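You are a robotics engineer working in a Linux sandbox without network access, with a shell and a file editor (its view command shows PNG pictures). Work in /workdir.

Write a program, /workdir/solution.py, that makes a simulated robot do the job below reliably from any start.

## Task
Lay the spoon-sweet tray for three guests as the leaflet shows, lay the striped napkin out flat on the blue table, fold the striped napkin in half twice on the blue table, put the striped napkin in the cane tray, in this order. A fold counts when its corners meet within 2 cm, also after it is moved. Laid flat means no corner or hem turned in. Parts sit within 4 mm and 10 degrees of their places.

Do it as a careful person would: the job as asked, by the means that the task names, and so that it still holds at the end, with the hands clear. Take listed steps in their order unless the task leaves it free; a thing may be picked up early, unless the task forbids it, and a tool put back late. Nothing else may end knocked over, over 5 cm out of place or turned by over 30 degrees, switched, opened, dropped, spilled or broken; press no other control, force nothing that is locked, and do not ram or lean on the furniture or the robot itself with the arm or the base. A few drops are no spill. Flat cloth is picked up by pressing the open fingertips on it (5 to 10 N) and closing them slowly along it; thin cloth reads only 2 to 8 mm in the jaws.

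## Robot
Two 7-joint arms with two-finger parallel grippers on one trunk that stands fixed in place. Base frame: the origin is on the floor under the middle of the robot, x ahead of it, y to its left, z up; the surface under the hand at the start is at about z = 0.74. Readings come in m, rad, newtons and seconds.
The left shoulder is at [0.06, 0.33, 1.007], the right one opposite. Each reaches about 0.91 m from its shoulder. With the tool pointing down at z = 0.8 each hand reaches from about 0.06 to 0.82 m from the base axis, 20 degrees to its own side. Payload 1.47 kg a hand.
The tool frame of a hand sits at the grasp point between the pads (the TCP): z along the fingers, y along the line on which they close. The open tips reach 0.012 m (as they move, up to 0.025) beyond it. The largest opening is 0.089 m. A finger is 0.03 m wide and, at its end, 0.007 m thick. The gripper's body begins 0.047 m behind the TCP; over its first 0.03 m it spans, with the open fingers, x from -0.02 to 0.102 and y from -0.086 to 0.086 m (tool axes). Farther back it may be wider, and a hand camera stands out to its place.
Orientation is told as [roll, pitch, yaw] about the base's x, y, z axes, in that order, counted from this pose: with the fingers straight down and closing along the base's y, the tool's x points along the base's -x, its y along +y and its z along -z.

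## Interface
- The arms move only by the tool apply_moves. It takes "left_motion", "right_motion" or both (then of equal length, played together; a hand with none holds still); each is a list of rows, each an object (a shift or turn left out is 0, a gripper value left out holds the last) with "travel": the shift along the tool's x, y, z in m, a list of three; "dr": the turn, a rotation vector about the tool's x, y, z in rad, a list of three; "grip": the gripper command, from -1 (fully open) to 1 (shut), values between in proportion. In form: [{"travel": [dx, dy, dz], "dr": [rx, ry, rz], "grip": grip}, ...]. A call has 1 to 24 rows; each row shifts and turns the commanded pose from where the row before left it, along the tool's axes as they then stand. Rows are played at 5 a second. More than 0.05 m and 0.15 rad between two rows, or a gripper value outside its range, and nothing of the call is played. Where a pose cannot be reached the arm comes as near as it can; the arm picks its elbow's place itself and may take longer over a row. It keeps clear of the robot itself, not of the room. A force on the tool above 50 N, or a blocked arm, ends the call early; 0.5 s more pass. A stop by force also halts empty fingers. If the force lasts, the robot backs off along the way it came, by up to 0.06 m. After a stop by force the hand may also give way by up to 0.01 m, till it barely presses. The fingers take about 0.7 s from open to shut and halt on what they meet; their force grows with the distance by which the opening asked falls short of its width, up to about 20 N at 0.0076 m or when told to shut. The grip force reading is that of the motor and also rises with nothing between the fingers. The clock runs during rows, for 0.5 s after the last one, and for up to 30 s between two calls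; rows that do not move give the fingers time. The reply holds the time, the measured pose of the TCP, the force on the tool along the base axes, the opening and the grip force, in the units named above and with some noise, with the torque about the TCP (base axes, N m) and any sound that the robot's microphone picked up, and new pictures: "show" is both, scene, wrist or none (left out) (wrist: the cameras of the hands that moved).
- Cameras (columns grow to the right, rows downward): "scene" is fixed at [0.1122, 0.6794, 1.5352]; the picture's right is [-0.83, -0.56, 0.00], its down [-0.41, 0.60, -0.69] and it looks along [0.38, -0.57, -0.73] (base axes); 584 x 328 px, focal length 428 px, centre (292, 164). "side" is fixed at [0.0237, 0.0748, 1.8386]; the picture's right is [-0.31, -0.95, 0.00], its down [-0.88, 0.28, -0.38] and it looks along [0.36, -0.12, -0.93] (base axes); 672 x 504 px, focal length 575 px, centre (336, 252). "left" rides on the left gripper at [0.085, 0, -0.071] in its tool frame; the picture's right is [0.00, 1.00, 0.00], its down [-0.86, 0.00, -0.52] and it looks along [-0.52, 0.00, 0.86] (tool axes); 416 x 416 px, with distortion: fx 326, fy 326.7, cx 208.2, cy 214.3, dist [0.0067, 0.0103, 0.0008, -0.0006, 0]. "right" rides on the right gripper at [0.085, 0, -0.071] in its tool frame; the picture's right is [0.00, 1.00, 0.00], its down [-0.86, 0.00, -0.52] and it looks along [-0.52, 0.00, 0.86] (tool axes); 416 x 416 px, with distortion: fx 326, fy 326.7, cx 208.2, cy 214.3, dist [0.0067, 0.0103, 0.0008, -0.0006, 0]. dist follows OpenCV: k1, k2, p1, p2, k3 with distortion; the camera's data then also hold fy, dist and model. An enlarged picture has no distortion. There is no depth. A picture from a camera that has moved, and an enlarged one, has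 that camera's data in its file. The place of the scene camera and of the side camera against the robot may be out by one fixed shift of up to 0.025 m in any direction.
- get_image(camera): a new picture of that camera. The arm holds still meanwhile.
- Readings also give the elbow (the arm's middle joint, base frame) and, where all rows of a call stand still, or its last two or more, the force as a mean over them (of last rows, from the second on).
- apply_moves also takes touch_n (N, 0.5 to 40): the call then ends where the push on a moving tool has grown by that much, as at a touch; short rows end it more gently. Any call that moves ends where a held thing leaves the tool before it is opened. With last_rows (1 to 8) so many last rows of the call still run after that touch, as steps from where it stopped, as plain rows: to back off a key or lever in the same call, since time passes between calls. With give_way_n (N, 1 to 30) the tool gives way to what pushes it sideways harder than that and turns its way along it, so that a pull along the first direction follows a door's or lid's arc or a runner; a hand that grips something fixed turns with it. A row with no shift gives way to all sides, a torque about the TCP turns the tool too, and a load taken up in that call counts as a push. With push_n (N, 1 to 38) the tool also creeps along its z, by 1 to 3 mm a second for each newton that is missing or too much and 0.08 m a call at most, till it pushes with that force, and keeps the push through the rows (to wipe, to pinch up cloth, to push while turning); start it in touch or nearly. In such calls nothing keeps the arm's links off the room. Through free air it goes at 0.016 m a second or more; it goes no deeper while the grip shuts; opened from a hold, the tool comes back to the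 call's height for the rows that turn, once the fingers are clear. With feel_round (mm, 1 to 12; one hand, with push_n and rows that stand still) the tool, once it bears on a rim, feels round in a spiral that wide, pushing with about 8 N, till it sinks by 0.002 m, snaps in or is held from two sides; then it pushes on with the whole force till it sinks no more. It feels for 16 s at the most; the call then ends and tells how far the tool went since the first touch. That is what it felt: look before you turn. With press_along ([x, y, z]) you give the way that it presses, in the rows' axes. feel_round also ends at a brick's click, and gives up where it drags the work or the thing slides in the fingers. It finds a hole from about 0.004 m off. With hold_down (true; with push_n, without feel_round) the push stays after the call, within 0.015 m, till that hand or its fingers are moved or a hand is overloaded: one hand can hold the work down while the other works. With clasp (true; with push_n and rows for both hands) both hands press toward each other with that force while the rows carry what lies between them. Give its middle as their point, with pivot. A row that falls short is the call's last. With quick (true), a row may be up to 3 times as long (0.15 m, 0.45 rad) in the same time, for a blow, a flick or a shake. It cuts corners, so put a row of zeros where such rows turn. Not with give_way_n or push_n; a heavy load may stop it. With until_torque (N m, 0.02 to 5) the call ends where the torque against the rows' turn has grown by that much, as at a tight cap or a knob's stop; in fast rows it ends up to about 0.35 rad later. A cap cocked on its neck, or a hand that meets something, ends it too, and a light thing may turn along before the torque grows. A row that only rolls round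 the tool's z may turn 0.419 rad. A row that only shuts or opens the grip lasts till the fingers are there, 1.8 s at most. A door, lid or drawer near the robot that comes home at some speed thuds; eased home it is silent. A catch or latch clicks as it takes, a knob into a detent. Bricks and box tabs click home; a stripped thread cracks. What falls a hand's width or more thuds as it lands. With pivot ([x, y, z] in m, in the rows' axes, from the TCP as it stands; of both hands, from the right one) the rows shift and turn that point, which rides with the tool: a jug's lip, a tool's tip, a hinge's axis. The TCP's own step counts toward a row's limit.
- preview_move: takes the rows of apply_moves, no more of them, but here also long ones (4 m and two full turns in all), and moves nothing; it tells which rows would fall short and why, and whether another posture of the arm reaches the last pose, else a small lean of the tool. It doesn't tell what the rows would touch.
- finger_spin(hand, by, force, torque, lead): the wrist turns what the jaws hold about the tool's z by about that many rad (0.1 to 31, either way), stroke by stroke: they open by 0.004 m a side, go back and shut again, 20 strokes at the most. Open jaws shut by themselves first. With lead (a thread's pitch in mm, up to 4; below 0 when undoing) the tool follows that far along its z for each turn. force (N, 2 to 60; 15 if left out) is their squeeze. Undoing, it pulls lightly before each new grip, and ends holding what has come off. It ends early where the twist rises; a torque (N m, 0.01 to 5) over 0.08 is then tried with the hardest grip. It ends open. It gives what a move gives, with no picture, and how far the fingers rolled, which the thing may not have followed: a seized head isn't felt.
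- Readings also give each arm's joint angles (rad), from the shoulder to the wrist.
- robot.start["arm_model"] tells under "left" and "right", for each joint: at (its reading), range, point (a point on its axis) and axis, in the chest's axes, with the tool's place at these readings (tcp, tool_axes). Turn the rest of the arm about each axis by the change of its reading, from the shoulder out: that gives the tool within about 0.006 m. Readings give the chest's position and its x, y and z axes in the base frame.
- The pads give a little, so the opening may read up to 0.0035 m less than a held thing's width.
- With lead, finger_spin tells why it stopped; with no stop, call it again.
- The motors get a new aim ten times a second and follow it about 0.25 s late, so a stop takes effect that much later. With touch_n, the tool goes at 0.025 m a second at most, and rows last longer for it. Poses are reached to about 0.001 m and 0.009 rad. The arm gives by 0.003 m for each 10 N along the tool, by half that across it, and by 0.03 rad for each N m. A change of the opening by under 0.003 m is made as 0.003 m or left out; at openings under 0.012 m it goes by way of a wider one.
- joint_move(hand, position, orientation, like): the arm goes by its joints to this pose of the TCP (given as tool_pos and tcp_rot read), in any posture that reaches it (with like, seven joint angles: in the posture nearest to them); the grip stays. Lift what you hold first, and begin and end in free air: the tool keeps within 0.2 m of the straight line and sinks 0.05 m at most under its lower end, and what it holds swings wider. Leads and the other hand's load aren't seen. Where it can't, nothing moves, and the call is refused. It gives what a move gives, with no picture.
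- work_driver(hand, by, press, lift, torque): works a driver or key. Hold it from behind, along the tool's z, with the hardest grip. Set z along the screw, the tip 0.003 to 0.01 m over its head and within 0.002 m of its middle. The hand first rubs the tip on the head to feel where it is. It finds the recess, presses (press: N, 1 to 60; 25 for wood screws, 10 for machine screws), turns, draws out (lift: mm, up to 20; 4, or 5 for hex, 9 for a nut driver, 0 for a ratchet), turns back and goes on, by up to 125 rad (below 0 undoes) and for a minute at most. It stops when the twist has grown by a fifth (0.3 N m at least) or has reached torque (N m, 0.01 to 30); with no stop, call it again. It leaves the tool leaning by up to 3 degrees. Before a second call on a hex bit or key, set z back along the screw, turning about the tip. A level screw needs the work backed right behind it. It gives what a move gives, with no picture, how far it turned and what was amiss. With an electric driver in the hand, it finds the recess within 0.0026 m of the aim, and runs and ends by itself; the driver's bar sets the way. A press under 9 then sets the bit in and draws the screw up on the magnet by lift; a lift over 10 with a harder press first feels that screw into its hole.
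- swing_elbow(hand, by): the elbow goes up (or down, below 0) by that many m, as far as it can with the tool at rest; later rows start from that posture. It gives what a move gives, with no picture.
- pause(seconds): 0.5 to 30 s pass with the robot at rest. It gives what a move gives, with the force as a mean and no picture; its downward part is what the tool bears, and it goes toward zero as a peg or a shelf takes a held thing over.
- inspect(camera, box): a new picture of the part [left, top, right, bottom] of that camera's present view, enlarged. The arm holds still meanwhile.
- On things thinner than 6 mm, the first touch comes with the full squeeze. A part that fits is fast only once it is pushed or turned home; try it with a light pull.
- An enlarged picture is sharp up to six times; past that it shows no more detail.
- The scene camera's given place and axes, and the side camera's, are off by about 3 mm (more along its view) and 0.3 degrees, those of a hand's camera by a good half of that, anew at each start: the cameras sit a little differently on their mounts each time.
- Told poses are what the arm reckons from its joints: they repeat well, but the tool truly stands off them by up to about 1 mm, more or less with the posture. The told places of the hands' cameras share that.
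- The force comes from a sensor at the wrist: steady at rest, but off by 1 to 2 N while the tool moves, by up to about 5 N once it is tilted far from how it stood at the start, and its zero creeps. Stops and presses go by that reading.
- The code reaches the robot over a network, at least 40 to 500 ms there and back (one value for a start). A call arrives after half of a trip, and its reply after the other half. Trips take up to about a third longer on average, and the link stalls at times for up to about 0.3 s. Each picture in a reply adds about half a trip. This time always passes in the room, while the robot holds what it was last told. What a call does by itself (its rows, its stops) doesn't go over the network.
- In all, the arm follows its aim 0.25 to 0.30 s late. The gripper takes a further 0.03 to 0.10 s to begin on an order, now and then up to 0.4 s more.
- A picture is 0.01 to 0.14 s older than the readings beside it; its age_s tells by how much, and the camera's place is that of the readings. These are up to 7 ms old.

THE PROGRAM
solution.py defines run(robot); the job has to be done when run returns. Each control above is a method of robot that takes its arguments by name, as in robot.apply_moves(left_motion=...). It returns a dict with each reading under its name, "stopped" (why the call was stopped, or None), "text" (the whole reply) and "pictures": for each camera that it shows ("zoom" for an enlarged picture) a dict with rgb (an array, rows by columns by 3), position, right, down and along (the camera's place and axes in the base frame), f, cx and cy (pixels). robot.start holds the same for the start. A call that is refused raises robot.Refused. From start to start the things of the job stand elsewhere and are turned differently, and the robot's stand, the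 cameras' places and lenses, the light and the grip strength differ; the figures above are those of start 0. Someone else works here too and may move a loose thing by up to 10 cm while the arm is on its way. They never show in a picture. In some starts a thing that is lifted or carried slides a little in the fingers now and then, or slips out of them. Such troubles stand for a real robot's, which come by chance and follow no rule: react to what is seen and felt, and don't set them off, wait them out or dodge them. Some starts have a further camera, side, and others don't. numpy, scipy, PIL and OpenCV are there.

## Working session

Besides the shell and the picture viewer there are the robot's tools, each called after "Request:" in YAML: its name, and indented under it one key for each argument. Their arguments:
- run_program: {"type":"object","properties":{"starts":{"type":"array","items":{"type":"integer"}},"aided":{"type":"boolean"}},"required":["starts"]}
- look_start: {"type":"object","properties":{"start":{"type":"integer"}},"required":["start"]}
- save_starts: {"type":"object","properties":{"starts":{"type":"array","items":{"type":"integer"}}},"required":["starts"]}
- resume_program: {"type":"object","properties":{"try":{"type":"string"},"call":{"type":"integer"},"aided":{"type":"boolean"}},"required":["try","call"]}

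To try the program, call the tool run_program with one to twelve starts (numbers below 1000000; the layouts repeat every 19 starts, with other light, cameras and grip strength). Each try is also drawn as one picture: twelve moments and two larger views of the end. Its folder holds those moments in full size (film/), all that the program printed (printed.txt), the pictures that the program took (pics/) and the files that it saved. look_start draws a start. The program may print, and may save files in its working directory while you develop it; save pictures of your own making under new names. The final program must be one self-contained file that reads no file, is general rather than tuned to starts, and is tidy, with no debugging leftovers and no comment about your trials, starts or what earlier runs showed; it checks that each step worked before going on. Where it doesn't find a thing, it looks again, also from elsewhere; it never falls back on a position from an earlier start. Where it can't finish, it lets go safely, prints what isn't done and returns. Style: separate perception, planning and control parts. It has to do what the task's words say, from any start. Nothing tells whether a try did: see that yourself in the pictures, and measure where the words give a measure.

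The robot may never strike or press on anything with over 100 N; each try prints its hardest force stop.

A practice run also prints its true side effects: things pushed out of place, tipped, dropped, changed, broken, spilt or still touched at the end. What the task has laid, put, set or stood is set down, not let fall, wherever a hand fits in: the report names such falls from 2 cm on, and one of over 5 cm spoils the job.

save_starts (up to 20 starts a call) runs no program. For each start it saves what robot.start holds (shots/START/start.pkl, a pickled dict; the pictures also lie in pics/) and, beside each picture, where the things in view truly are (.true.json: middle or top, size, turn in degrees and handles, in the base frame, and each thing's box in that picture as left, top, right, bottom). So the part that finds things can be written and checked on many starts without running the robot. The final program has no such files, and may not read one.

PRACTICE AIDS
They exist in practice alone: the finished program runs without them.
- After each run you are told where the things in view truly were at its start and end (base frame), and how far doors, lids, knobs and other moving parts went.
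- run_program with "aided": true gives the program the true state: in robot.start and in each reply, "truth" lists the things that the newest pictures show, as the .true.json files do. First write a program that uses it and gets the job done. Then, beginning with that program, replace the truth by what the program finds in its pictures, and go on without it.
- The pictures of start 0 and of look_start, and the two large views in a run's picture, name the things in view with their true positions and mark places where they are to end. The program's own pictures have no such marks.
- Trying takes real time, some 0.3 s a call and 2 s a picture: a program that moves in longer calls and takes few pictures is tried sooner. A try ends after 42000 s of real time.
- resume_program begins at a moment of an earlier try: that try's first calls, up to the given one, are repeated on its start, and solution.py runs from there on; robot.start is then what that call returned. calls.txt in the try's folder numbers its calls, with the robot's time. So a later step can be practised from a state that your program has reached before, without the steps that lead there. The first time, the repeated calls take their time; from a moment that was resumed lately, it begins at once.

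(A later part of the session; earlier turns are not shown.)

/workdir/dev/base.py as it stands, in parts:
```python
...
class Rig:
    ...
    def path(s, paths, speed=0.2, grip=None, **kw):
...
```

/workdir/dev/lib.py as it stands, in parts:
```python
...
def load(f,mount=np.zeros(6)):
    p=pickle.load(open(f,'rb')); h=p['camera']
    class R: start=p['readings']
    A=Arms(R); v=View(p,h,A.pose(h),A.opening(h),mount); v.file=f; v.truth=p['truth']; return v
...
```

```bash
cd /workdir/dev; cat p5_tray.py p9_run.py debug.py build.py lib.py base.py
```

```text
HOVER = 0.095


class TrayLayer:
    """Sets the jar, the glasses, the dishes and the forks into the serving tray."""

    def __init__(self, bench):
        self.bench, self.arms, self.scene = bench, bench.arms, bench.scene

    def lay(self):
        for kind in (JAR, GLASS, DISH):
            for place in POCKETS[kind.name]:
                self.persist(f"a {kind.name} is not in its pocket", self.seat_part, kind, place)
        for slot in SLOTS:
            self.persist("a fork is not in the rack", self.stand_fork, slot)

    def persist(self, complaint, step, *arguments):
        for _ in range(6):
            try:
                return step(*arguments)
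            except Setback as setback:
                note('SETBACK', setback)
                complaint = f"{complaint.partition(':')[0]}: {setback}"
        raise Trouble(complaint)

    def seat_part(self, kind, place):
        scene = self.scene
        parts = [part for part in scene.loose if part.kind is kind]
        if not parts:
            self.bench.survey()
            raise Setback("it is not to be seen")
        part = min(parts, key=lambda part: (part.lift == 0, dist(part.xy, scene.tray.xy)))
        plan = self.pick(part, lambda: part, lambda: scene.seat(kind, place))
        scene.loose.remove(part)
        self.put(plan, part, lambda: scene.seat(kind, place))
        scene.seated.append((kind, place))
        view = self.bench.look(plan.hand)
        scene.refresh(view, scene.tray)
        seat = scene.seat(kind, place)
        found = fit([view], seat, (0.009, 0.004, 0.002))
        note('SEATED', kind.name, (found.xy - seat.xy) * 1000, found.score)

    def stand_fork(self, slot):
        scene = self.scene
        source = scene.forks_in_block[0]
        plan = self.pick(scene.block, lambda: scene.block_fork(source), lambda: scene.rack_fork(slot))
        part = scene.block_fork(source)
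        scene.forks_in_block.remove(source)
        self.put(plan, part, lambda: scene.rack_fork(slot))
        scene.forks_in_rack.append(slot)
        view = self.bench.look(plan.hand)

    def pick(self, mark, part, goal):
        """Grips a part, whose place follows from the `mark`; `part` and `goal` tell where they are now."""
        bench, arms, scene = self.bench, self.arms, self.scene
        grip = GRIPS[part().kind.name]
        for _ in range(4):
            plan = plan_transfer(part(), goal(), scene.solids())
            note('PLAN', part().kind.name, plan)
            hand, planned = plan.hand, [thing.xy for thing in scene.standing()]
            bench.take_turn(hand)
            bench.calibrate(hand)
            bench.travel(hand, plan.pick.moved(up=HOVER), grip.opening(grip.room_before))
            view = bench.look(hand)
            if not scene.refresh(view, mark):
                bench.survey()
                raise Setback("it is not where it was")
            for thing in scene.loose:
                if thing is not mark and dist(thing.xy, mark.xy) < 0.15 and view.sees(thing.corners()) > 0.8:
                    scene.refresh(view, thing)
            if max(dist(xy, thing.xy) for xy, thing in zip(planned, scene.standing())) < 0.012:
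                break
        yaw = plan.pick.yaw + (wrap(part().yaw - plan.pick.yaw, np.pi) if part().kind is FORK else 0)
        plan.pick = grasp_pose(part(), yaw, plan.tilt)
        above = plan.pick.moved(up=part().kind.height - grip.tips_at + 0.006)
        arms.go(hand, above)
        arms.settle(hand, above, tolerance=0.001)
        if arms.go(hand, plan.pick, touch_n=8) != "done":
            arms.go(hand, plan.pick.moved(up=HOVER))
            raise Setback("the fingers met something")
        arms.settle(hand, plan.pick)
        arms.set_opening([hand], max(grip.width - 0.009, 0), rows=5)
        if abs(arms.opening(hand) - grip.width + 0.0015) > 0.004:
            arms.set_opening([hand], grip.opening(grip.room_after))
            arms.go(hand, plan.pick.moved(up=HOVER))
            raise Setback("the jaws missed it")
        plan.pick = arms.pose(hand)
        return plan

    def put(self, plan, part, goal):
        """Carries a part to its goal, lowers it in by touch and lets go."""
        bench, arms, scene = self.bench, self.arms, self.scene
        hand, grip = plan.hand, GRIPS[part.kind.name]
        foot = (lifted(part.xy, part.lift) - plan.pick.p) @ plan.pick.R * [1, 0, 1]
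        load = (part.corners() - plan.pick.p) @ plan.pick.R
        rim = RACK_TOP if part.kind is FORK else CORK_TOP

        def over(height):
            yaw = plan.place.yaw + (wrap(goal().yaw - plan.place.yaw, np.pi) if part.kind is FORK else 0)
            pose = Pose([0, 0, 0], yaw, heading(yaw) * plan.tilt)
            return pose.at(lifted(goal().xy, height) - pose.R @ foot)

        def foot_at():
            pose = arms.pose(hand)
            return pose.p + pose.R @ foot - [0, 0, TABLE_Z]

        arms.go(hand, plan.pick.moved(up=0.045), speed=0.08)
        for _ in range(3):
            before = goal().xy
            bench.travel(hand, over(rim + 0.04), load=load)
            view = bench.look(hand)
            held = Thing(part.kind, foot_at()[:2], goal().yaw, foot_at()[2])
            if not scene.refresh(view, scene.tray, [held]):
                note('TRAY NOT SEEN')
            if part.kind is not FORK:
                found = fit([view], held, (0.009, 0.004, 0.002))
                note('IN HAND', (found.xy - held.xy) @ view.tool.R[:2, :2] * 1000, found.score)
            if dist(before, goal().xy) < 0.012:
                break
        arms.go(hand, over(rim + 0.004), speed=0.1)
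        a = np.random.rand() * 6.28; OFF = heading(a) * (0.003 if part.kind is not FORK else 0)
        arms.settle(hand, over(rim + 0.004).moved(OFF), foot)
        arms.rest(); F0 = arms.force(hand); T0 = np.array(arms.readings[hand + '_ft_torque'])
        arms.go(hand, arms.pose(hand).moved(up=goal().lift - rim - 0.012), speed=0.008, touch_n=3)
        note('DOWN', part.kind.name, foot_at()[2], (foot_at()[:2] - goal().xy) * 1000, arms.force(hand))
        if foot_at()[2] > goal().lift + 0.003 and part.kind is not FORK:
            arms.play({hand: [{}] * 5}, push_n=6); F = arms.force(hand) - F0; T = np.array(arms.readings[hand + '_ft_torque']) - T0
            T = T - np.cross([0, 0, -1], F) * (arms.pose(hand).height - rim)
            note('PRESS', OFF * 1000, F, T, np.array([-T[1], T[0]]) / F[2] * 1000, foot_at()[2])
            arms.play({hand: [{}] * 3}, push_n=8, feel_round=5)
            note('FELT', foot_at()[2], (foot_at()[:2] - goal().xy) * 1000, arms.force(hand), [l for l in arms.readings['text'].split('\n') if not l.startswith(('left', 'right', 'chest', 'time'))])
        arms.set_opening([hand], grip.opening(grip.room_after), rows=4)
        arms.go(hand, arms.pose(hand).moved(up=0.04), speed=0.08)
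        arms.go(hand, arms.pose(hand).moved(up=HOVER - 0.04))


def run(robot):
    bench = Bench(robot)
    bench.survey()
    TrayLayer(bench).lay()

# ---- debug wrapper (not in the final program)
import pickle as _pk, time as _time, builtins as _bi, traceback as _tb
_log = open('log.txt', 'w'); _T0 = _time.time()
def note(*a):
    with np.printoptions(precision=4, suppress=True, linewidth=200):
        _bi.print(*[round(x, 4) if isinstance(x, float) else x for x in a], file=_log); _log.flush()
Pose.__repr__ = lambda s: 'P(%.4f %.4f h%.4f y%.2f l%.2f,%.2f)' % (s.p[0], s.p[1], s.p[2]-TABLE_Z, s.yaw, *s.lean)
class Spy:
    def __init__(s, robot):
        s._r = robot; s.start = robot.start; s.Refused = robot.Refused; s.n = 0; s.last = robot.start; s.truth = robot.start.get('truth'); s.tag = ''
    def __getattr__(s, name):
        f = getattr(s._r, name)
        def call(**kw):
            rep = f(**kw); s.n += 1
            import sys
            fr = sys._getframe(1); chain = []
            while fr and len(chain) < 9: chain.append(fr.f_code.co_name); fr = fr.f_back
            chain = [c for c in chain if c not in ('play', 'follow', 'go', 'picture', 'run', '_run', '<module>', '_run_code', '_run_module_as_main','<listcomp>','<genexpr>')][:3]
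            if 'time_s' in rep:
                s.last = rep; A = Arms(s); A.readings = rep
                hs = [h for h in HANDS if h + '_motion' in kw or kw.get('hand') == h] or (list(HANDS) if name == 'pause' else [])
                ex = [l[:30]+'..'+l[-80:] if 'reach' in l else l[:75] for l in rep['text'].split('\n') if not l.startswith(('time_s','left_','right_','chest','left joints','right joints','stops so'))]
                ex = ['touch' if 'force on the tool changed' in e else e for e in ex]
                note('  #%d t%.0f/%.0f %s' % (s.n, rep['time_s'], _time.time()-_T0, '<'.join(chain)), *['%s %r F%s w%.4f g%.0f' % (h[0].upper(), A.pose(h), str(rep[h+'_ft_force']).replace(' ',''), rep[h+'_width'], rep[h+'_grip_force']) for h in hs], *ex)
            for k, p in rep.get('pictures', {}).items():
                s.truth = rep.get('truth')
                _pk.dump(dict(p, truth=rep.get('truth'), camera=kw.get('camera'), box=kw.get('box'), readings={a: b for a, b in s.last.items() if a.startswith(('left_', 'right_', 'time'))}, chain=chain), open('c%03d.pkl' % s.n, 'wb'))
                nap = [t for t in rep.get('truth') or [] if t['name'] == 'striped napkin']
                note('  #%d pic %s %s' % (s.n, kw.get('camera'), '<'.join(chain)), *([str(nap[0]['own_corners']).replace(' ',''), nap[0]['lies_open']] if nap and s.tag == 'cloth' else []))
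            return rep
        return call
_refresh = Scene.refresh
def _spy_refresh(self, view, thing, held=()):
    masked = view.without([o for o in (*self.upright(), *held) if o is not thing]); before = (thing.xy, thing.yaw)
    r = _refresh(self, view, thing, held)
    n = _SPY[0].n; _pk.dump(dict(n=n, kind=thing.kind.name, before=before, after=(thing.xy, thing.yaw), lift=thing.lift, clear=np.packbits(masked.clear), eye=view.eye, axes=view.axes, ok=r), open('f%03d_%s.pk' % (n, thing.kind.name[-4:]), 'wb'))
    return r
Scene.refresh = _spy_refresh
_SPY = []
_run = run
def run(robot):
    try:
        _SPY.append(Spy(robot)); return _run(_SPY[0])
    except Exception:
        note(_tb.format_exc()); raise
import sys,glob,re
args=sys.argv[1:]
src=''.join(open(f).read() for f in sorted(glob.glob('/workdir/dev/p[0-9]*.py')))
if 'final' in args:
    src=re.sub(r'(?m)^\s*note\(.*\)\n','',src)
else:
    for a in args: src+='\n'+open(a).read()
    src+=open('/workdir/dev/debug.py').read()
open('/workdir/solution.py','w').write(src)
compile(src,'solution.py','exec')
import glob,pickle,sys,os
_src=''.join(open(f).read() for f in sorted(glob.glob('/workdir/dev/p[0-9]*.py')))
def note(*a): print(*a)
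exec(compile(_src,'src','exec'))
np.set_printoptions(precision=4,suppress=True,linewidth=200)
def load(f,mount=np.zeros(6)):
    p=pickle.load(open(f,'rb')); h=p['camera']
    class R: start=p['readings']
    A=Arms(R); v=View(p,h,A.pose(h),A.opening(h),mount); v.file=f; v.truth=p['truth']; return v
def views(d,mount=np.zeros(6)): return [load(f,mount) for f in sorted(glob.glob(f'/workdir/runs/{d}/c*.pkl'))]
def known(V,name):
    o={}
    for v in V:
        for t in v.truth or []:
            if t['name']==name and 'centre' in t: o[tuple(t['centre'])]=t
    return list(o.values())
def montage(T,cols,out='/workdir/v/a.png'):
    T=list(T)
    while len(T)%cols: T.append(T[0]*0)
    cv2.imwrite(out,np.vstack([np.hstack(T[i:i+cols]) for i in range(0,len(T),cols)])[...,::-1])
def plane(v,o,a,b,ha,hb,res,step=0.01,grid=0.3):
    S,T=np.meshgrid(np.arange(-ha,ha,res),np.arange(hb,-hb,-res))
    uv=v.project(np.array(o)+S[...,None]*np.array(a)+T[...,None]*np.array(b)).astype(np.float32)
    im=cv2.remap(v.picture['rgb'],uv,None,cv2.INTER_CUBIC); ov=im.copy()
    for k in range(-40,41):
        u=int(round((k*step+ha)/res)); w=int(round((hb-k*step)/res)); col=(255,0,0) if k==0 else (255,255,0) if k%5==0 else (255,255,255)
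        cv2.line(ov,(u,0),(u,5000),col,1); cv2.line(ov,(0,w),(5000,w),col,1)
    return cv2.addWeighted(im,1-grid,ov,grid,0)
def overlay(v,things,scale=1.0,label=''):
    im=v.picture['rgb'].copy(); im[v.clear==0]=(im[v.clear==0]*0.6+(0,0,60)).astype(np.uint8); im=cv2.resize(im,None,fx=scale,fy=scale,interpolation=cv2.INTER_CUBIC if scale>=1 else cv2.INTER_AREA)
    for t in things:
        (pts,nrm,h,rays),n=sight_edges(v,t,0.002); r=misfit(v,(pts,nrm,h,rays),t)
        for e in t.kind.edges:
            P=t.outward(e.points); N=e.normals@turn2(t.yaw).T; H=t.lift+np.where(((v.eye[:2]-P)*N).sum(1)>0,e.foot,e.height)
            for u in v.project(lifted(P,H)): cv2.circle(im,tuple(((u+0.5)*scale).astype(int).tolist()),1,(255,0,0),-1)
        for u,a in zip(v.project(lifted(t.outward(pts),h)),r): cv2.circle(im,tuple(((u+0.5)*scale).astype(int).tolist()),1,(0,255,0) if abs(a)<1.5 else (255,255,0),-1)
    cv2.putText(im,v.file.split('/')[-1][:-4]+' '+label,(4,14),0,0.45,(255,255,0),1)
    return im
def refreshes(d,pat='*'):
    out=[]
    for f in sorted(glob.glob(f'/workdir/runs/{d}/f[0-9]*_{pat}.pk')):
        r=pickle.load(open(f,'rb')); v=load(f'/workdir/runs/{d}/c{r["n"]:03d}.pkl'); v.eye,v.axes=r['eye'],r['axes']
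        m=copy.copy(v); m.clear=np.unpackbits(r['clear'])[:416*416].reshape(416,416); r['v'],r['m']=v,m; r['chain']=v.picture['chain']; out.append(r)
    return out
KINDS={k.name:k for k in (TRAY,JAR,GLASS,DISH,BLOCK,BASKET)}
import numpy as np, cv2, pickle, time
from scipy.spatial.transform import Rotation as Rot
R0 = np.diag([-1.0, 1.0, -1.0])
TZ=0.74
def grip_for(w): return float(np.clip(1-2*w/0.0887,-1,1))
def wrap(a): return (a+np.pi)%(2*np.pi)-np.pi
class Pose:
    def __init__(s,p,yaw=0.0,lean=(0,0)):
        s.p=np.array(p,float); s.yaw=float(yaw); s.lean=np.array(lean,float)
    @property
    def R(s): return (Rot.from_rotvec([s.lean[1],-s.lean[0],0])*Rot.from_rotvec([0,0,s.yaw])).as_matrix()@R0
    def mix(s,o,t): return Pose(s.p+(o.p-s.p)*t,s.yaw+(o.yaw-s.yaw)*t,s.lean+(o.lean-s.lean)*t)
    def at(s,p): return Pose(p,s.yaw,s.lean)
    def by(s,x=0,y=0,z=0): return s.at(s.p+[x,y,z])
    def __repr__(s): return f'Pose({s.p.round(4)},{s.yaw:.3f},{s.lean.round(3)})'
def pose_from(p,R,yaw_near):
    z=R[:,2]; h=np.hypot(z[0],z[1]); ang=np.arctan2(h,-z[2]); lean=z[:2]/max(h,1e-9)*ang
    M=Rot.from_rotvec([lean[1],-lean[0],0]).as_matrix().T@R@R0
    y=np.arctan2(M[1,0],M[0,0]); return Pose(p,yaw_near+wrap(y-yaw_near),lean)
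def things(rep, name): return [t for t in rep.get('truth',[]) if t['name']==name and 'centre' in t]
def extra(rep):
    return [l[:60]+'..'+l[-70:] if 'reach' in l else l[:70] for l in rep['text'].split('\n') if not any(l.startswith(k) for k in ('time_s','left_','right_','chest','left joints','right joints'))]
class Rig:
    def __init__(s, robot):
        s.r = robot; s.last = robot.start; s.yaw={'left':0.0,'right':0.0}; s.t0=time.time(); s.v=False
    def pose(s, h):
        P=pose_from(np.array(s.last[h+'_tool_pos']), Rot.from_euler('xyz', s.last[h+'_tcp_rot']).as_matrix() @ R0, s.yaw[h]); return P
    def brief(s,h):
        r=s.last; print(f"t={r['time_s']} real={time.time()-s.t0:.0f}",h, s.pose(h), r[h+'_ft_force'], r[h+'_width'], r[h+'_grip_force'], extra(r))
    def raw(s,rows,**kw):
        s.last=s.r.apply_moves(**{h+'_motion':r for h,r in rows.items()},**kw)
        if s.v or extra(s.last):
            for h in rows: s.brief(h)
        return s.last
    def path(s, paths, speed=0.2, grip=None, **kw):
        cur={h:s.pose(h) for h in paths}; seq={h:[cur[h]] for h in paths}
        for k in range(len(next(iter(paths.values())))):
            n=1
            for h in paths:
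                a,b=seq[h][-1],paths[h][k]
                n=max(n,np.linalg.norm(b.p-a.p)/(speed*0.2),(abs(b.yaw-a.yaw)+np.linalg.norm(b.lean-a.lean))/0.14)
            n=int(np.ceil(n-1e-6))
            for h in paths:
                a,b=seq[h][-1],paths[h][k]; seq[h]+=[a.mix(b,(i+1)/n) for i in range(n)]
        rows={}
        for h in paths:
            rows[h]=[]
            for a,b in zip(seq[h],seq[h][1:]):
                row={'travel':[float(x) for x in a.R.T@(b.p-a.p)],'dr':[float(x) for x in Rot.from_matrix(a.R.T@b.R).as_rotvec()]}
                if grip is not None: row['grip']=grip
                rows[h].append(row)
        N=len(rows[h])
        for i in range(0,N,24):
            for h in paths: s.yaw[h]=seq[h][min(N,i+24)].yaw
            s.raw({h:r[i:i+24] for h,r in rows.items()},**kw)
            if s.last['stopped'] and 'held' not in s.last['stopped']: break
        return s.last
    def go(s,h,*poses,**kw): return s.path({h:list(poses)},**kw)
    def pic(s, cam, name=None, box=None):
        rep = s.r.get_image(camera=cam) if box is None else s.r.inspect(camera=cam, box=box)
        p = rep['pictures'][cam if box is None else 'zoom']; s.seen=rep
        if name:
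            pickle.dump(dict(p, truth=rep.get('truth')), open(name+'.pkl','wb'))
            cv2.imwrite(name+'.png', p['rgb'][...,::-1])
        return p
    def nap(s):
        n=things(s.seen,'striped napkin')
        if not n: print('napkin not in view'); return None
        n=n[0]; print('NAP',s.last['time_s'],n['own_corners'],n['lies_open'],n['top_z'],{k:v for k,v in n.items() if k not in('name','centre','corners','own_corners','lies_open','top_z','box')}); return np.array(n['own_corners'])
    def pinch(s,poses,width=0.05,push=7,rows=8):
        s.path({h:[P.at([P.p[0],P.p[1],TZ+0.06]),] for h,P in poses.items()},grip=grip_for(width))
        s.path({h:[P.at([P.p[0],P.p[1],TZ+0.032]),] for h,P in poses.items()})
        for h,P in poses.items():
            s.go(h,P.at([P.p[0],P.p[1],TZ+0.012]),speed=0.05,touch_n=3)
        for k in range(6):
            todo=[h for h in poses if k==0 or s.last[h+'_grip_force']<10]
            if not todo: break
            s.raw({h:[{'grip':float(x)} for x in np.linspace(grip_for(s.last[h+'_width']),1,rows+1)[1:]] for h in todo},push_n=push)
            for h in todo: s.brief(h)
    def top(s,h,c,name,height=0.42,yaw=0):
        P=Pose([0,0,0],yaw,-0.35*np.array([np.cos(yaw),np.sin(yaw)])); al=P.R@np.array([-0.52,0,0.86])
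        al=P.R@np.array([-0.40,0,0.92])
        aim=P.R@np.array([-0.62,0,0.78])
        cam=np.array([c[0],c[1],TZ])-aim*height/abs(aim[2])
        P.p=cam-P.R@np.array([0.085,0,-0.071]); cur=s.pose(h)
        s.go(h,cur.at([cur.p[0],cur.p[1],max(cur.p[2],0.9)]),P,grip=-1.0); s.pic(h,name); return s.nap()
_log=open('log.txt','w')
_print=print
def print(*a):
    _print(*a,file=_log); _log.flush()
```

View /workdir/start0/pics/000_side.png

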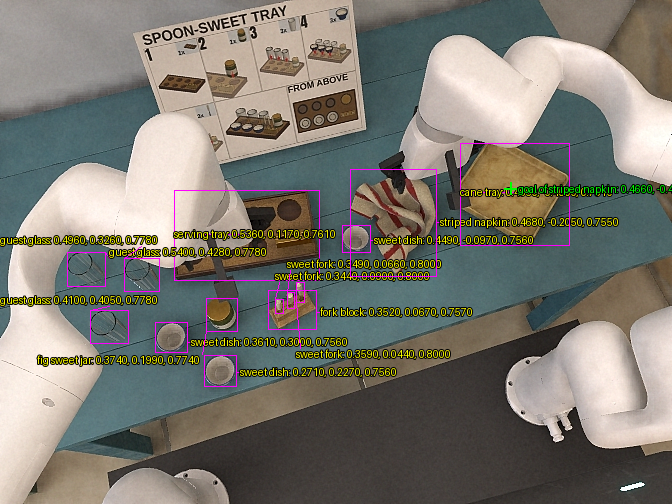

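```bash
cd /workdir; ls runs; cat runs/012_start122/log.txt | cut -c1-190 | sed -n 30,110p; nproc; free -g
```

```text
002_start0
003_start9
004_start17
004_start18
004_start3
004_start9
005_start17
005_start3
005_start9
006_start15
006_start17
006_start3
006_start9
008_start22
008_start3
008_start41
008_start60
009_start22
010_start0
011_start114
011_start115
011_start116
011_start117
011_start118
011_start119
011_start120
011_start121
011_start122
011_start123
012_start114
012_start115
012_start122
013_start124
013_start125
013_start127
013_start128
013_start129
  #28 pic left look<calibrate<pick
   refresh serving tray [0.6494 0.2069] [-0.0004  0.0005] -0.0005 1.0
  #29 t66/91 travel<calibrate<pick L P(0.6489 0.2064 h0.1500 y1.36 l-0.00,-0.00) F[0.4,0.1,0.1] w0.0888 g0
  #30 pic left look<calibrate<pick
   refresh serving tray [0.6496 0.2069] [0.0002 0.    ] 0.0016 0.8462
  #31 t70/96 travel<calibrate<pick L P(0.6499 0.2068 h0.1498 y2.94 l0.00,-0.00) F[0.5,-0.1,0.0] w0.0888 g0
  #32 pic left look<calibrate<pick
   refresh serving tray [0.6505 0.2068] [ 0.0009 -0.0001] -0.001 0.8942
  #33 t73/100 travel<calibrate<pick L P(0.6509 0.2062 h0.1508 y4.50 l0.00,0.00) F[0.2,0.0,-0.2] w0.0888 g0
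  #34 pic left look<calibrate<pick
   refresh serving tray [0.6503 0.2077] [-0.0002  0.0008] 0.0014 0.8519
  #35 t75/103 travel<calibrate<pick L P(0.6492 0.2068 h0.2695 y4.51 l0.00,0.00) F[0.0,0.1,-0.1] w0.0888 g0
  #36 pic left look<calibrate<pick
   refresh serving tray [0.651  0.2075] [ 0.0007 -0.0002] -0.0006 1.0
mount left [ 0.6685  0.1757 -0.1526 -1.033  -3.9019 -1.4097] 0.9268
  #37 t80/108 travel<pick<seat_part L P(0.7286 0.4559 h0.1492 y3.32 l-0.00,-0.00) F[0.5,0.1,0.0] w0.0648 g0
  #38 pic left look<pick<seat_part
   refresh jar [0.7299 0.4586] [0.0011 0.0012] 0.0 0.5938
  #39 t82/111 survey<pick<seat_part L P(0.7283 0.4554 h0.2545 y3.32 l-0.00,0.00) F[0.4,0.0,0.0] w0.0648 g0 R P(0.2518 -0.6194 h0.3594 y2.20 l-0.00,0.01) F[-0.4,-0.4,-0.3] w0.0888 g0 left han
  #40 t85/115 survey<pick<seat_part L P(0.3724 0.3214 h0.3714 y3.11 l0.36,-0.01) F[0.5,0.4,-0.1] w0.0888 g0 R P(0.3721 -0.4467 h0.3708 y2.79 l0.34,-0.13) F[0.1,-0.3,-0.2] w0.0888 g0
  #41 t86/116 survey<pick<seat_part L P(0.3730 0.3193 h0.3711 y3.11 l0.36,-0.01) F[0.2,0.0,-0.6] w0.0888 g0
  #42 pic left look<survey<pick
  #43 t89/119 survey<pick<seat_part L P(0.3752 0.0855 h0.3722 y2.49 l0.28,-0.23) F[0.0,0.4,-0.3] w0.0888 g0
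  #44 pic left look<survey<pick
  #45 t92/122 survey<pick<seat_part L P(0.6144 0.0837 h0.3716 y2.72 l0.33,-0.15) F[0.1,1.0,-0.4] w0.0888 g0
  #46 pic left look<survey<pick
  #47 t94/125 survey<pick<seat_part L P(0.6117 0.3176 h0.3713 y3.12 l0.37,-0.00) F[0.3,0.5,-0.4] w0.0888 g0
  #48 pic left look<survey<pick
  #49 t97/128 survey<pick<seat_part L P(0.6137 0.5483 h0.3708 y3.52 l0.34,0.13) F[0.1,0.4,-0.6] w0.0888 g0
  #50 pic left look<survey<pick
  #51 t99/131 survey<pick<seat_part L P(0.3735 0.5447 h0.3718 y3.74 l0.30,0.20) F[-0.2,0.5,-0.1] w0.0888 g0
  #52 pic left look<survey<pick
  #53 t102/134 survey<pick<seat_part L P(0.2499 0.6206 h0.3607 y4.10 l0.00,0.00) F[0.4,0.1,-0.3] w0.0888 g0
  #54 t103/135 survey<pick<seat_part R P(0.3734 -0.4478 h0.3719 y2.78 l0.34,-0.13) F[-0.4,-0.1,-0.3] w0.0888 g0
  #55 pic right look<survey<pick
  #56 t105/138 survey<pick<seat_part R P(0.6137 -0.4490 h0.3734 y2.93 l0.36,-0.07) F[-0.2,-0.7,0.6] w0.0888 g0
  #57 pic right look<survey<pick
  #58 t107/141 survey<pick<seat_part R P(0.6118 -0.1815 h0.3684 y3.40 l0.35,0.09) F[-0.2,0.0,0.2] w0.0888 g0
  #59 pic right look<survey<pick
  #60 t110/144 survey<pick<seat_part R P(0.3730 -0.1841 h0.3708 y3.58 l0.34,0.16) F[-0.3,-0.7,-0.2] w0.0888 g0
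  #61 pic right look<survey<pick
  #62 t114/150 survey<pick<seat_part R P(0.2511 -0.6193 h0.3597 y2.20 l-0.01,0.00) F[-0.3,-0.2,-0.3] w0.0888 g0
survey [('serving tray', array([0.6498, 0.2079]), np.float64(1.44), np.float64(0.93)), ('cane tray', array([ 0.4596, -0.3291]), np.float64(1.4), np.float64(0.91)), ('leaflet', array([0.8715,
SETBACK it is not where it was
PLAN jar Transfer(hand='left', tilt=0.0, pick=P(0.7281 0.4584 h0.0549 y3.32 l-0.00,-0.00), place=P(0.6286 0.3117 h0.0629 y3.09 l-0.00,0.00), cost=np.float64(0.5433786558953309))
  #63 t130/173 travel<pick<seat_part L P(0.7263 0.4607 h0.1471 y3.32 l-0.01,0.00) F[0.4,0.1,-0.5] w0.0648 g0
  #64 pic left look<pick<seat_part
   refresh jar [0.7298 0.4588] [0.0017 0.0004] 0.0 0.5938
  #65 t132/177 survey<pick<seat_part L P(0.7251 0.4599 h0.2593 y3.32 l-0.00,0.00) F[0.6,0.1,-0.4] w0.0648 g0 R P(0.2509 -0.6204 h0.3595 y2.20 l-0.01,0.00) F[0.2,-0.4,-0.5] w0.0888 g0 left ha
  #66 t135/179 survey<pick<seat_part L P(0.3738 0.3188 h0.3711 y3.12 l0.36,-0.01) F[0.0,0.3,-0.7] w0.0888 g0 R P(0.3734 -0.4463 h0.3721 y2.78 l0.34,-0.13) F[0.3,-0.3,-0.1] w0.0888 g0
  #67 t136/180 survey<pick<seat_part L P(0.3732 0.3206 h0.3708 y3.11 l0.36,-0.01) F[0.2,0.4,-0.4] w0.0888 g0
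  #68 pic left look<survey<pick
  #69 t139/183 survey<pick<seat_part L P(0.3744 0.0838 h0.3713 y2.48 l0.29,-0.22) F[0.7,0.4,-0.5] w0.0888 g0
  #70 pic left look<survey<pick
  #71 t142/186 survey<pick<seat_part L P(0.6125 0.0835 h0.3728 y2.72 l0.33,-0.15) F[0.5,0.5,-1.1] w0.0888 g0
  #72 pic left look<survey<pick
  #73 t144/189 survey<pick<seat_part L P(0.6141 0.3192 h0.3694 y3.12 l0.36,-0.01) F[0.3,0.3,-0.7] w0.0888 g0
  #74 pic left look<survey<pick
  #75 t147/191 survey<pick<seat_part L P(0.6121 0.5488 h0.3718 y3.52 l0.34,0.14) F[0.6,0.6,-0.5] w0.0888 g0
  #76 pic left look<survey<pick
  #77 t150/193 survey<pick<seat_part L P(0.3752 0.5446 h0.3702 y3.75 l0.30,0.21) F[0.2,0.4,-0.7] w0.0888 g0
  #78 pic left look<survey<pick
  #79 t152/195 survey<pick<seat_part L P(0.2491 0.6205 h0.3602 y4.10 l0.00,0.00) F[0.3,0.1,-0.3] w0.0888 g0
  #80 t153/196 survey<pick<seat_part R P(0.3735 -0.4478 h0.3711 y2.78 l0.34,-0.13) F[0.1,-0.3,-0.3] w0.0888 g0
  #81 pic right look<survey<pick
  #82 t156/198 survey<pick<seat_part R P(0.6119 -0.4486 h0.3726 y2.93 l0.36,-0.07) F[0.0,-0.3,0.0] w0.0888 g0
  #83 pic right look<survey<pick
  #84 t159/201 survey<pick<seat_part R P(0.6143 -0.1821 h0.3695 y3.40 l0.35,0.09) F[-0.1,0.1,-0.1] w0.0888 g0
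  #85 pic right look<survey<pick
  #86 t162/204 survey<pick<seat_part R P(0.3737 -0.1813 h0.3712 y3.58 l0.33,0.15) F[-0.1,-0.4,-0.4] w0.0888 g0
  #87 pic right look<survey<pick
  #88 t165/207 survey<pick<seat_part R P(0.2489 -0.6204 h0.3602 y2.20 l0.00,0.00) F[-0.1,-0.2,-0.2] w0.0888 g0
survey [('serving tray', array([0.6496, 0.2077]), np.float64(1.43), np.float64(0.92)), ('cane tray', array([ 0.4597, -0.3291]), np.float64(1.4), np.float64(0.92)), ('leaflet', array([0.8714,
SETBACK it is not where it was
PLAN jar Transfer(hand='left', tilt=0.0, pick=P(0.7281 0.4582 h0.0549 y3.32 l-0.00,-0.00), place=P(0.6285 0.3116 h0.0629 y3.09 l-0.00,0.00), cost=np.float64(0.5412628969971576))
  #89 t181/233 travel<pick<seat_part L P(0.7289 0.4590 h0.1510 y3.32 l0.00,-0.00) F[0.3,0.2,-0.3] w0.0648 g0
  #90 pic left look<pick<seat_part
   refresh jar [0.7299 0.4589] [0.0018 0.0007] 0.0 0.625
   refresh glass [0.6241 0.4396] [0.0004 0.0003] 0.0 0.9524
  #91 t183/236 pick<seat_part<persist L P(0.7289 0.4593 h0.0964 y3.32 l0.00,-0.00) F[0.3,0.0,-0.3] w0.0648 g0
  #92 t184/238 settle<pick<seat_part L P(0.7305 0.4586 h0.0969 y3.32 l0.00,-0.00) F[0.6,0.3,0.0] w0.0648 g0
2
               total        used        free      shared  buff/cache   available
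Mem:               3           0           3           0           0           3
Swap:              0           0           0
```

```bash
cd /workdir; grep -h "SEATED\|DOWN" runs/012_start122/log.txt runs/012_start115/log.txt runs/013_start12[4579]/log.txt | cut -c1-120 | head -90; grep "pic left look<stand_fork" runs/012_start122/log.txt runs/012_start115/log.txt; cat dev/pk.py
```

```text
DOWN jar 0.0084 [ 0.7959 -0.2596] [ 0.   0.5 -0.1]
SEATED jar [ 0.6314 -1.6427] 0.5938
DOWN glass 0.0151 [ 0.5343 -0.2738] [ 0.2  0.4 -0.2]
SEATED glass [-5.0528  3.9446] 0.375
DOWN glass 0.0081 [0.0526 0.5285] [ 0.2  0.2 -0.4]
SEATED glass [0.8562 0.1318] 0.875
DOWN glass 0.0078 [0.1461 0.076 ] [0.2 0.2 0.1]
SEATED glass [ 0.724  -0.9663] 0.8906
DOWN dish 0.0079 [0.7369 0.2738] [ 0.6  0.2 -0.3]
SEATED dish [ 0.7509 -0.8125] 1.0
DOWN dish 0.0077 [ 0.9503 -0.1182] [0.9 0.1 0.1]
SEATED dish [ 0.8092 -1.2479] 0.9688
DOWN dish 0.0077 [-0.0904 -0.0827] [ 0.5  0.3 -0.1]
SEATED dish [ 0.1809 -0.995 ] 1.0
DOWN fork 0.0417 [ 0.2756 -0.0419] [ 0.5  0.4 -0.4]
DOWN fork 0.0157 [-0.0494  0.614 ] [ 0.7  0.  -0.1]
DOWN fork 0.0412 [-0.4318 -0.0707] [ 0.2  0.2 -0.6]
DOWN jar 0.0077 [ 0.3197 -0.6501] [ 0.1 -0.5  0.4]
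SEATED jar [-1.627  -0.6084] 0.7188
DOWN glass 0.0079 [ 0.331  -0.3565] [ 0.1 -0.3  0.2]
SEATED glass [ 0.8034 -0.4077] 0.8125
DOWN glass 0.0079 [-0.3561 -0.9927] [ 0.  -0.2  0.9]
SEATED glass [ 0.9287 -0.8447] 0.875
DOWN glass 0.0081 [-0.0763  0.1718] [-0.4 -0.5 -0.2]
SEATED glass [-0.1801 -0.7193] 0.8594
DOWN dish 0.0078 [ 0.4261 -0.1651] [ 0.1 -0.2  0.3]
SEATED dish [-0.003  -1.9545] 0.9688
DOWN dish 0.0081 [-0.1368 -0.1198] [ 0.1 -0.7  0.7]
SEATED dish [ 1.3455 -0.8377] 1.0
DOWN dish 0.0082 [ 0.3485 -0.4246] [ 0.8 -0.2  1.1]
SEATED dish [ 0.9269 -1.6345] 0.9375
DOWN fork 0.0157 [0.3843 0.3233] [ 0.2 -0.3  0.7]
DOWN fork 0.0159 [ 0.1556 -0.2496] [0.5 0.1 0.9]
DOWN fork 0.042 [0.2234 0.0021] [ 0.5 -0.1  0.5]
DOWN jar 0.0138 [-1.0806  2.752 ] [-0.1 -1.6 -0.6]
SEATED jar [0.0007 1.3953] 0.8438
DOWN glass 0.0154 [0.6247 3.146 ] [ 0.  -0.1  0. ]
SEATED glass [-1.5678 -7.3248] 0.6094
DOWN glass 0.0159 [1.882  2.1884] [-0.1  0.3  0.3]
SEATED glass [-7.5165 -1.2153] 0.5
DOWN glass 0.0078 [ 0.2821 -2.4202] [0.  0.2 0. ]
SEATED glass [ 0.8052 -1.0614] 0.9375
DOWN dish 0.0159 [-3.4298  0.1796] [-0.5 -0.3 -0.4]
SEATED dish [-2.6829  2.3143] 0.375
DOWN dish 0.016 [3.0334 0.401 ] [-0.1 -0.1 -0.2]
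SEATED dish [-4.0228  3.0385] 0.4062
DOWN dish 0.0076 [ 2.7049 -1.5571] [-0.2 -0.2  0.4]
SEATED dish [ 2.6474 -0.1884] 1.0
DOWN fork 0.0162 [-0.1245  0.0963] [-0.6 -0.2  0.1]
DOWN fork 0.042 [ 0.3783 -0.3873] [-0.3 -0.1  0.3]
DOWN fork 0.042 [-0.1235  0.2892] [-0.8  0.   0.5]
DOWN jar 0.0142 [-2.398  -0.9798] [0.4 0.7 0.2]
SEATED jar [ 1.348  -1.8885] 0.9375
DOWN glass 0.0159 [-2.4109 -1.6342] [0.  0.2 0.4]
SEATED glass [10.4364 -1.0548] 0.6875
DOWN glass 0.0154 [2.1632 2.0487] [-0.3  0.2  0.2]
SEATED glass [-0.0379  0.1521] 0.9219
DOWN glass 0.0161 [-0.1406 -3.6395] [ 0.   0.3 -0.1]
SEATED glass [8.1585 3.0876] 0.375
DOWN dish 0.0192 [2.8983 0.4624] [-1.1 -0.1  0.3]
SEATED dish [-7.6219 -8.4909] 0.4375
DOWN dish 0.0096 [-3.077  -1.4359] [-0.7 -0.4  3.4]
SEATED dish [-1.5792 -0.927 ] 0.2812
DOWN dish 0.0157 [-2.5     1.9423] [ 0.2 -0.1  0.4]
SEATED dish [-5.0321 -0.6665] 0.3438
DOWN fork 0.0158 [ 0.192  -0.1076] [-0.8 -0.1  0.4]
DOWN fork 0.0252 [-0.116  0.241] [-0.7  0.1  0.5]
DOWN fork 0.0271 [ 0.0388 -0.1018] [-0.5 -0.2  0.8]
DOWN jar 0.0136 [ 0.7378 -2.4579] [ 0.2 -0.5 -2.1]
SEATED jar [-1.0755 -1.914 ] 0.8438
DOWN glass 0.0154 [2.4401 1.6697] [ 0.  -0.8 -0.5]
SEATED glass [-0.2845 -1.7705] 0.2031
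DOWN glass 0.016 [-1.78   -3.1595] [ 0.1 -0.3 -0.1]
SEATED glass [0.6235 7.2925] 0.5625
DOWN glass 0.0159 [ 1.7717 -2.3567] [ 0.4 -0.2 -0.3]
SEATED glass [-0.4395  0.9024] 0.9688
DOWN dish 0.0161 [-2.6487  1.0402] [ 0.4 -0.1 -0.4]
SEATED dish [-1.6572  0.6372] 0.9375
DOWN dish 0.0161 [ 3.0303 -0.3271] [ 0.3 -0.1  0. ]
SEATED dish [-1.1062 -1.6477] 1.0
DOWN dish 0.0084 [-1.0711  2.8214] [ 0.8 -0.1 -0.5]
SEATED dish [-1.1989  0.556 ] 1.0
DOWN fork 0.0161 [-0.2722 -0.3037] [ 0.9 -0.3 -0.4]
DOWN fork 0.016 [-0.2369 -0.5561] [ 1.1 -0.1 -0.5]
DOWN fork 0.016 [ 0.0715 -0.0147] [ 0.9  0.1 -0.4]
DOWN jar 0.0125 [-1.9792 -1.9296] [-0.1  1.3 -2.2]
SEATED jar [-0.9576 -1.2562] 0.9062
DOWN glass 0.0157 [-0.273  -2.6514] [ 0.2 -0.4  0. ]
SEATED glass [1.1044 2.3534] 0.3438
DOWN glass 0.0157 [-2.0879  1.4297] [ 0.1 -0.3  0.2]
runs/012_start122/log.txt:  #242 pic left look<stand_fork<persist
runs/012_start122/log.txt:  #266 pic left look<stand_fork<persist
runs/012_start122/log.txt:  #284 pic left look<stand_fork<persist
runs/012_start115/log.txt:  #295 pic left look<stand_fork<persist
runs/012_start115/log.txt:  #315 pic left look<stand_fork<persist
runs/012_start115/log.txt:  #333 pic left look<stand_fork<persist
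import sys,pickle,cv2,numpy as np
out,cols,size=sys.argv[1],int(sys.argv[2]),int(sys.argv[3]); T=[]
for f in sys.argv[4:]:
    im=cv2.resize(pickle.load(open(f,'rb'))['rgb'],(size,size),interpolation=cv2.INTER_AREA if size<416 else cv2.INTER_CUBIC)
    cv2.putText(im,'/'.join(f.split('/')[-2:])[:-4],(4,14),0,0.45,(255,255,0),1); T.append(im)
while len(T)%cols: T.append(T[0]*0)
cv2.imwrite(out,np.vstack([np.hstack(T[i:i+cols]) for i in range(0,len(T),cols)])[...,::-1])
```

```bash
cd /workdir; grep "pic left look<put<stand_fork" runs/012_start122/log.txt runs/012_start115/log.txt; A=$(grep "pic left look<put<stand_fork" runs/012_start122/log.txt | awk '{print substr($1,2)}'); L=""; for n in $A; do L="$L runs/012_start122/c$n.pkl"; done; python3 dev/pk.py v/a.png 3 416 $L runs/012_start122/c242.pkl runs/012_start122/c266.pkl runs/012_start122/c284.pkl
```

```text
runs/012_start122/log.txt:  #235 pic left look<put<stand_fork
runs/012_start122/log.txt:  #256 pic left look<put<stand_fork
runs/012_start122/log.txt:  #274 pic left look<put<stand_fork
runs/012_start115/log.txt:  #287 pic left look<put<stand_fork
runs/012_start115/log.txt:  #309 pic left look<put<stand_fork
runs/012_start115/log.txt:  #325 pic left look<put<stand_fork
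```

View /workdir/v/a.png

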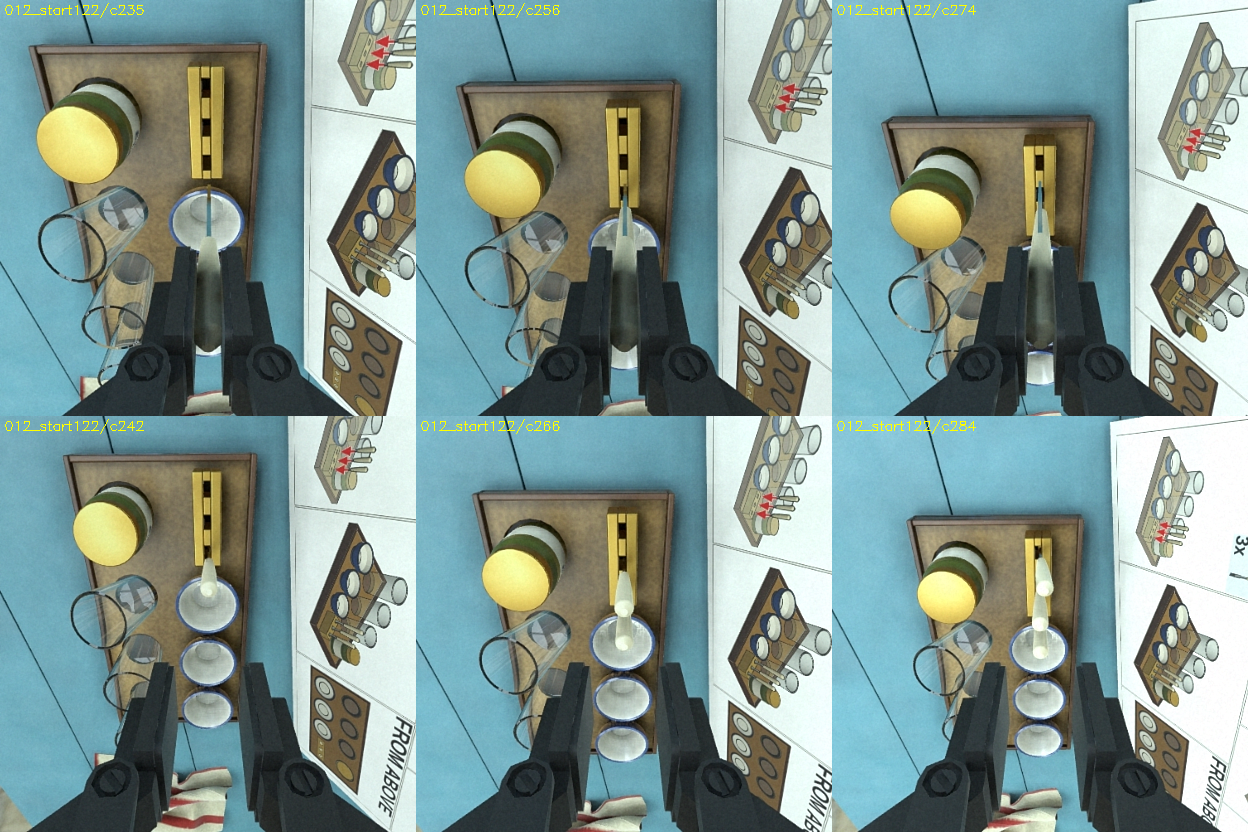

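```bash
cd /workdir; cat dev/ortho.py; ls shots/12 shots/12/pics; python3 - <<'E'
import cv2,json,glob,numpy as np,os
T=[]
for s in (12,5,14,16,17,18):
    for cam in ('side','scene'):
        f=f'shots/{s}/pics/000_{cam}.png'
        if not os.path.exists(f): continue
        tr=json.load(open(f[:-4]+'.true.json')); tr=tr if isinstance(tr,list) else tr.get('things',tr)
        n=[t for t in tr if t['name']=='striped napkin']
        if not n: continue
        b=n[0]['box']; im=cv2.imread(f); cx,cy=(b[0]+b[2])//2,(b[1]+b[3])//2; r=110 if cam=='side' else 80
        im=cv2.copyMakeBorder(im,r,r,r,r,0)[cy:cy+2*r,cx:cx+2*r]; im=cv2.resize(im,(330,330),interpolation=cv2.INTER_CUBIC); cv2.putText(im,f'{s} {cam}',(4,14),0,0.5,(0,255,255),1); T.append(im)
while len(T)%4: T.append(T[0]*0)
cv2.imwrite('v/a.png',np.vstack([np.hstack(T[i:i+4]) for i in range(0,len(T),4)]))
E
```

```text
import sys; sys.path.insert(0,'/workdir/dev')
from cam import *
out,cols=sys.argv[1],int(sys.argv[2]); tiles=[]
for f in sys.argv[3:]:
    p=pickle.load(open(f,'rb'))
    n=[t for t in (p.get('truth') or []) if t['name']=='striped napkin']
    if n: c=n[0]['centre']
    else: c=p['position']+p['along']*(0.74-p['position'][2])/p['along'][2]
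    H=0.2
    im=ortho(p,c,H,0.001,0.742)[:400,:400].copy()
    if n:
        for i,k in enumerate(n[0]['own_corners']):
            u,v=int((c[1]+H-k[1])*1000),int((c[0]+H-k[0])*1000)
            cv2.circle(im,(u,v),4,(0,255,0),1); cv2.putText(im,f'{i}:{(k[2]-0.74)*1000:.0f}',(u+5,v),0,0.45,(255,255,0),1)
        cv2.putText(im,str(n[0]['lies_open']),(5,390),0,0.5,(255,255,255),1)
    cv2.putText(im,'/'.join(f.split('/')[-2:])[:-4],(5,15),0,0.5,(255,255,255),1)
    tiles.append(im)
while len(tiles)%cols: tiles.append(tiles[0]*0)
W=np.vstack([np.hstack(tiles[i:i+cols]) for i in range(0,len(tiles),cols)])[...,::-1]
if W.shape[1]>1600: W=cv2.resize(W,None,fx=1600/W.shape[1],fy=1600/W.shape[1],interpolation=cv2.INTER_AREA)
cv2.imwrite(out,W)
shots/12:
pics
start.pkl

shots/12/pics:
000_left.json
000_left.png
000_left.true.json
000_right.json
000_right.png
000_right.true.json
000_scene.json
000_scene.png
000_scene.true.json
000_side.json
000_side.png
000_side.true.json
```

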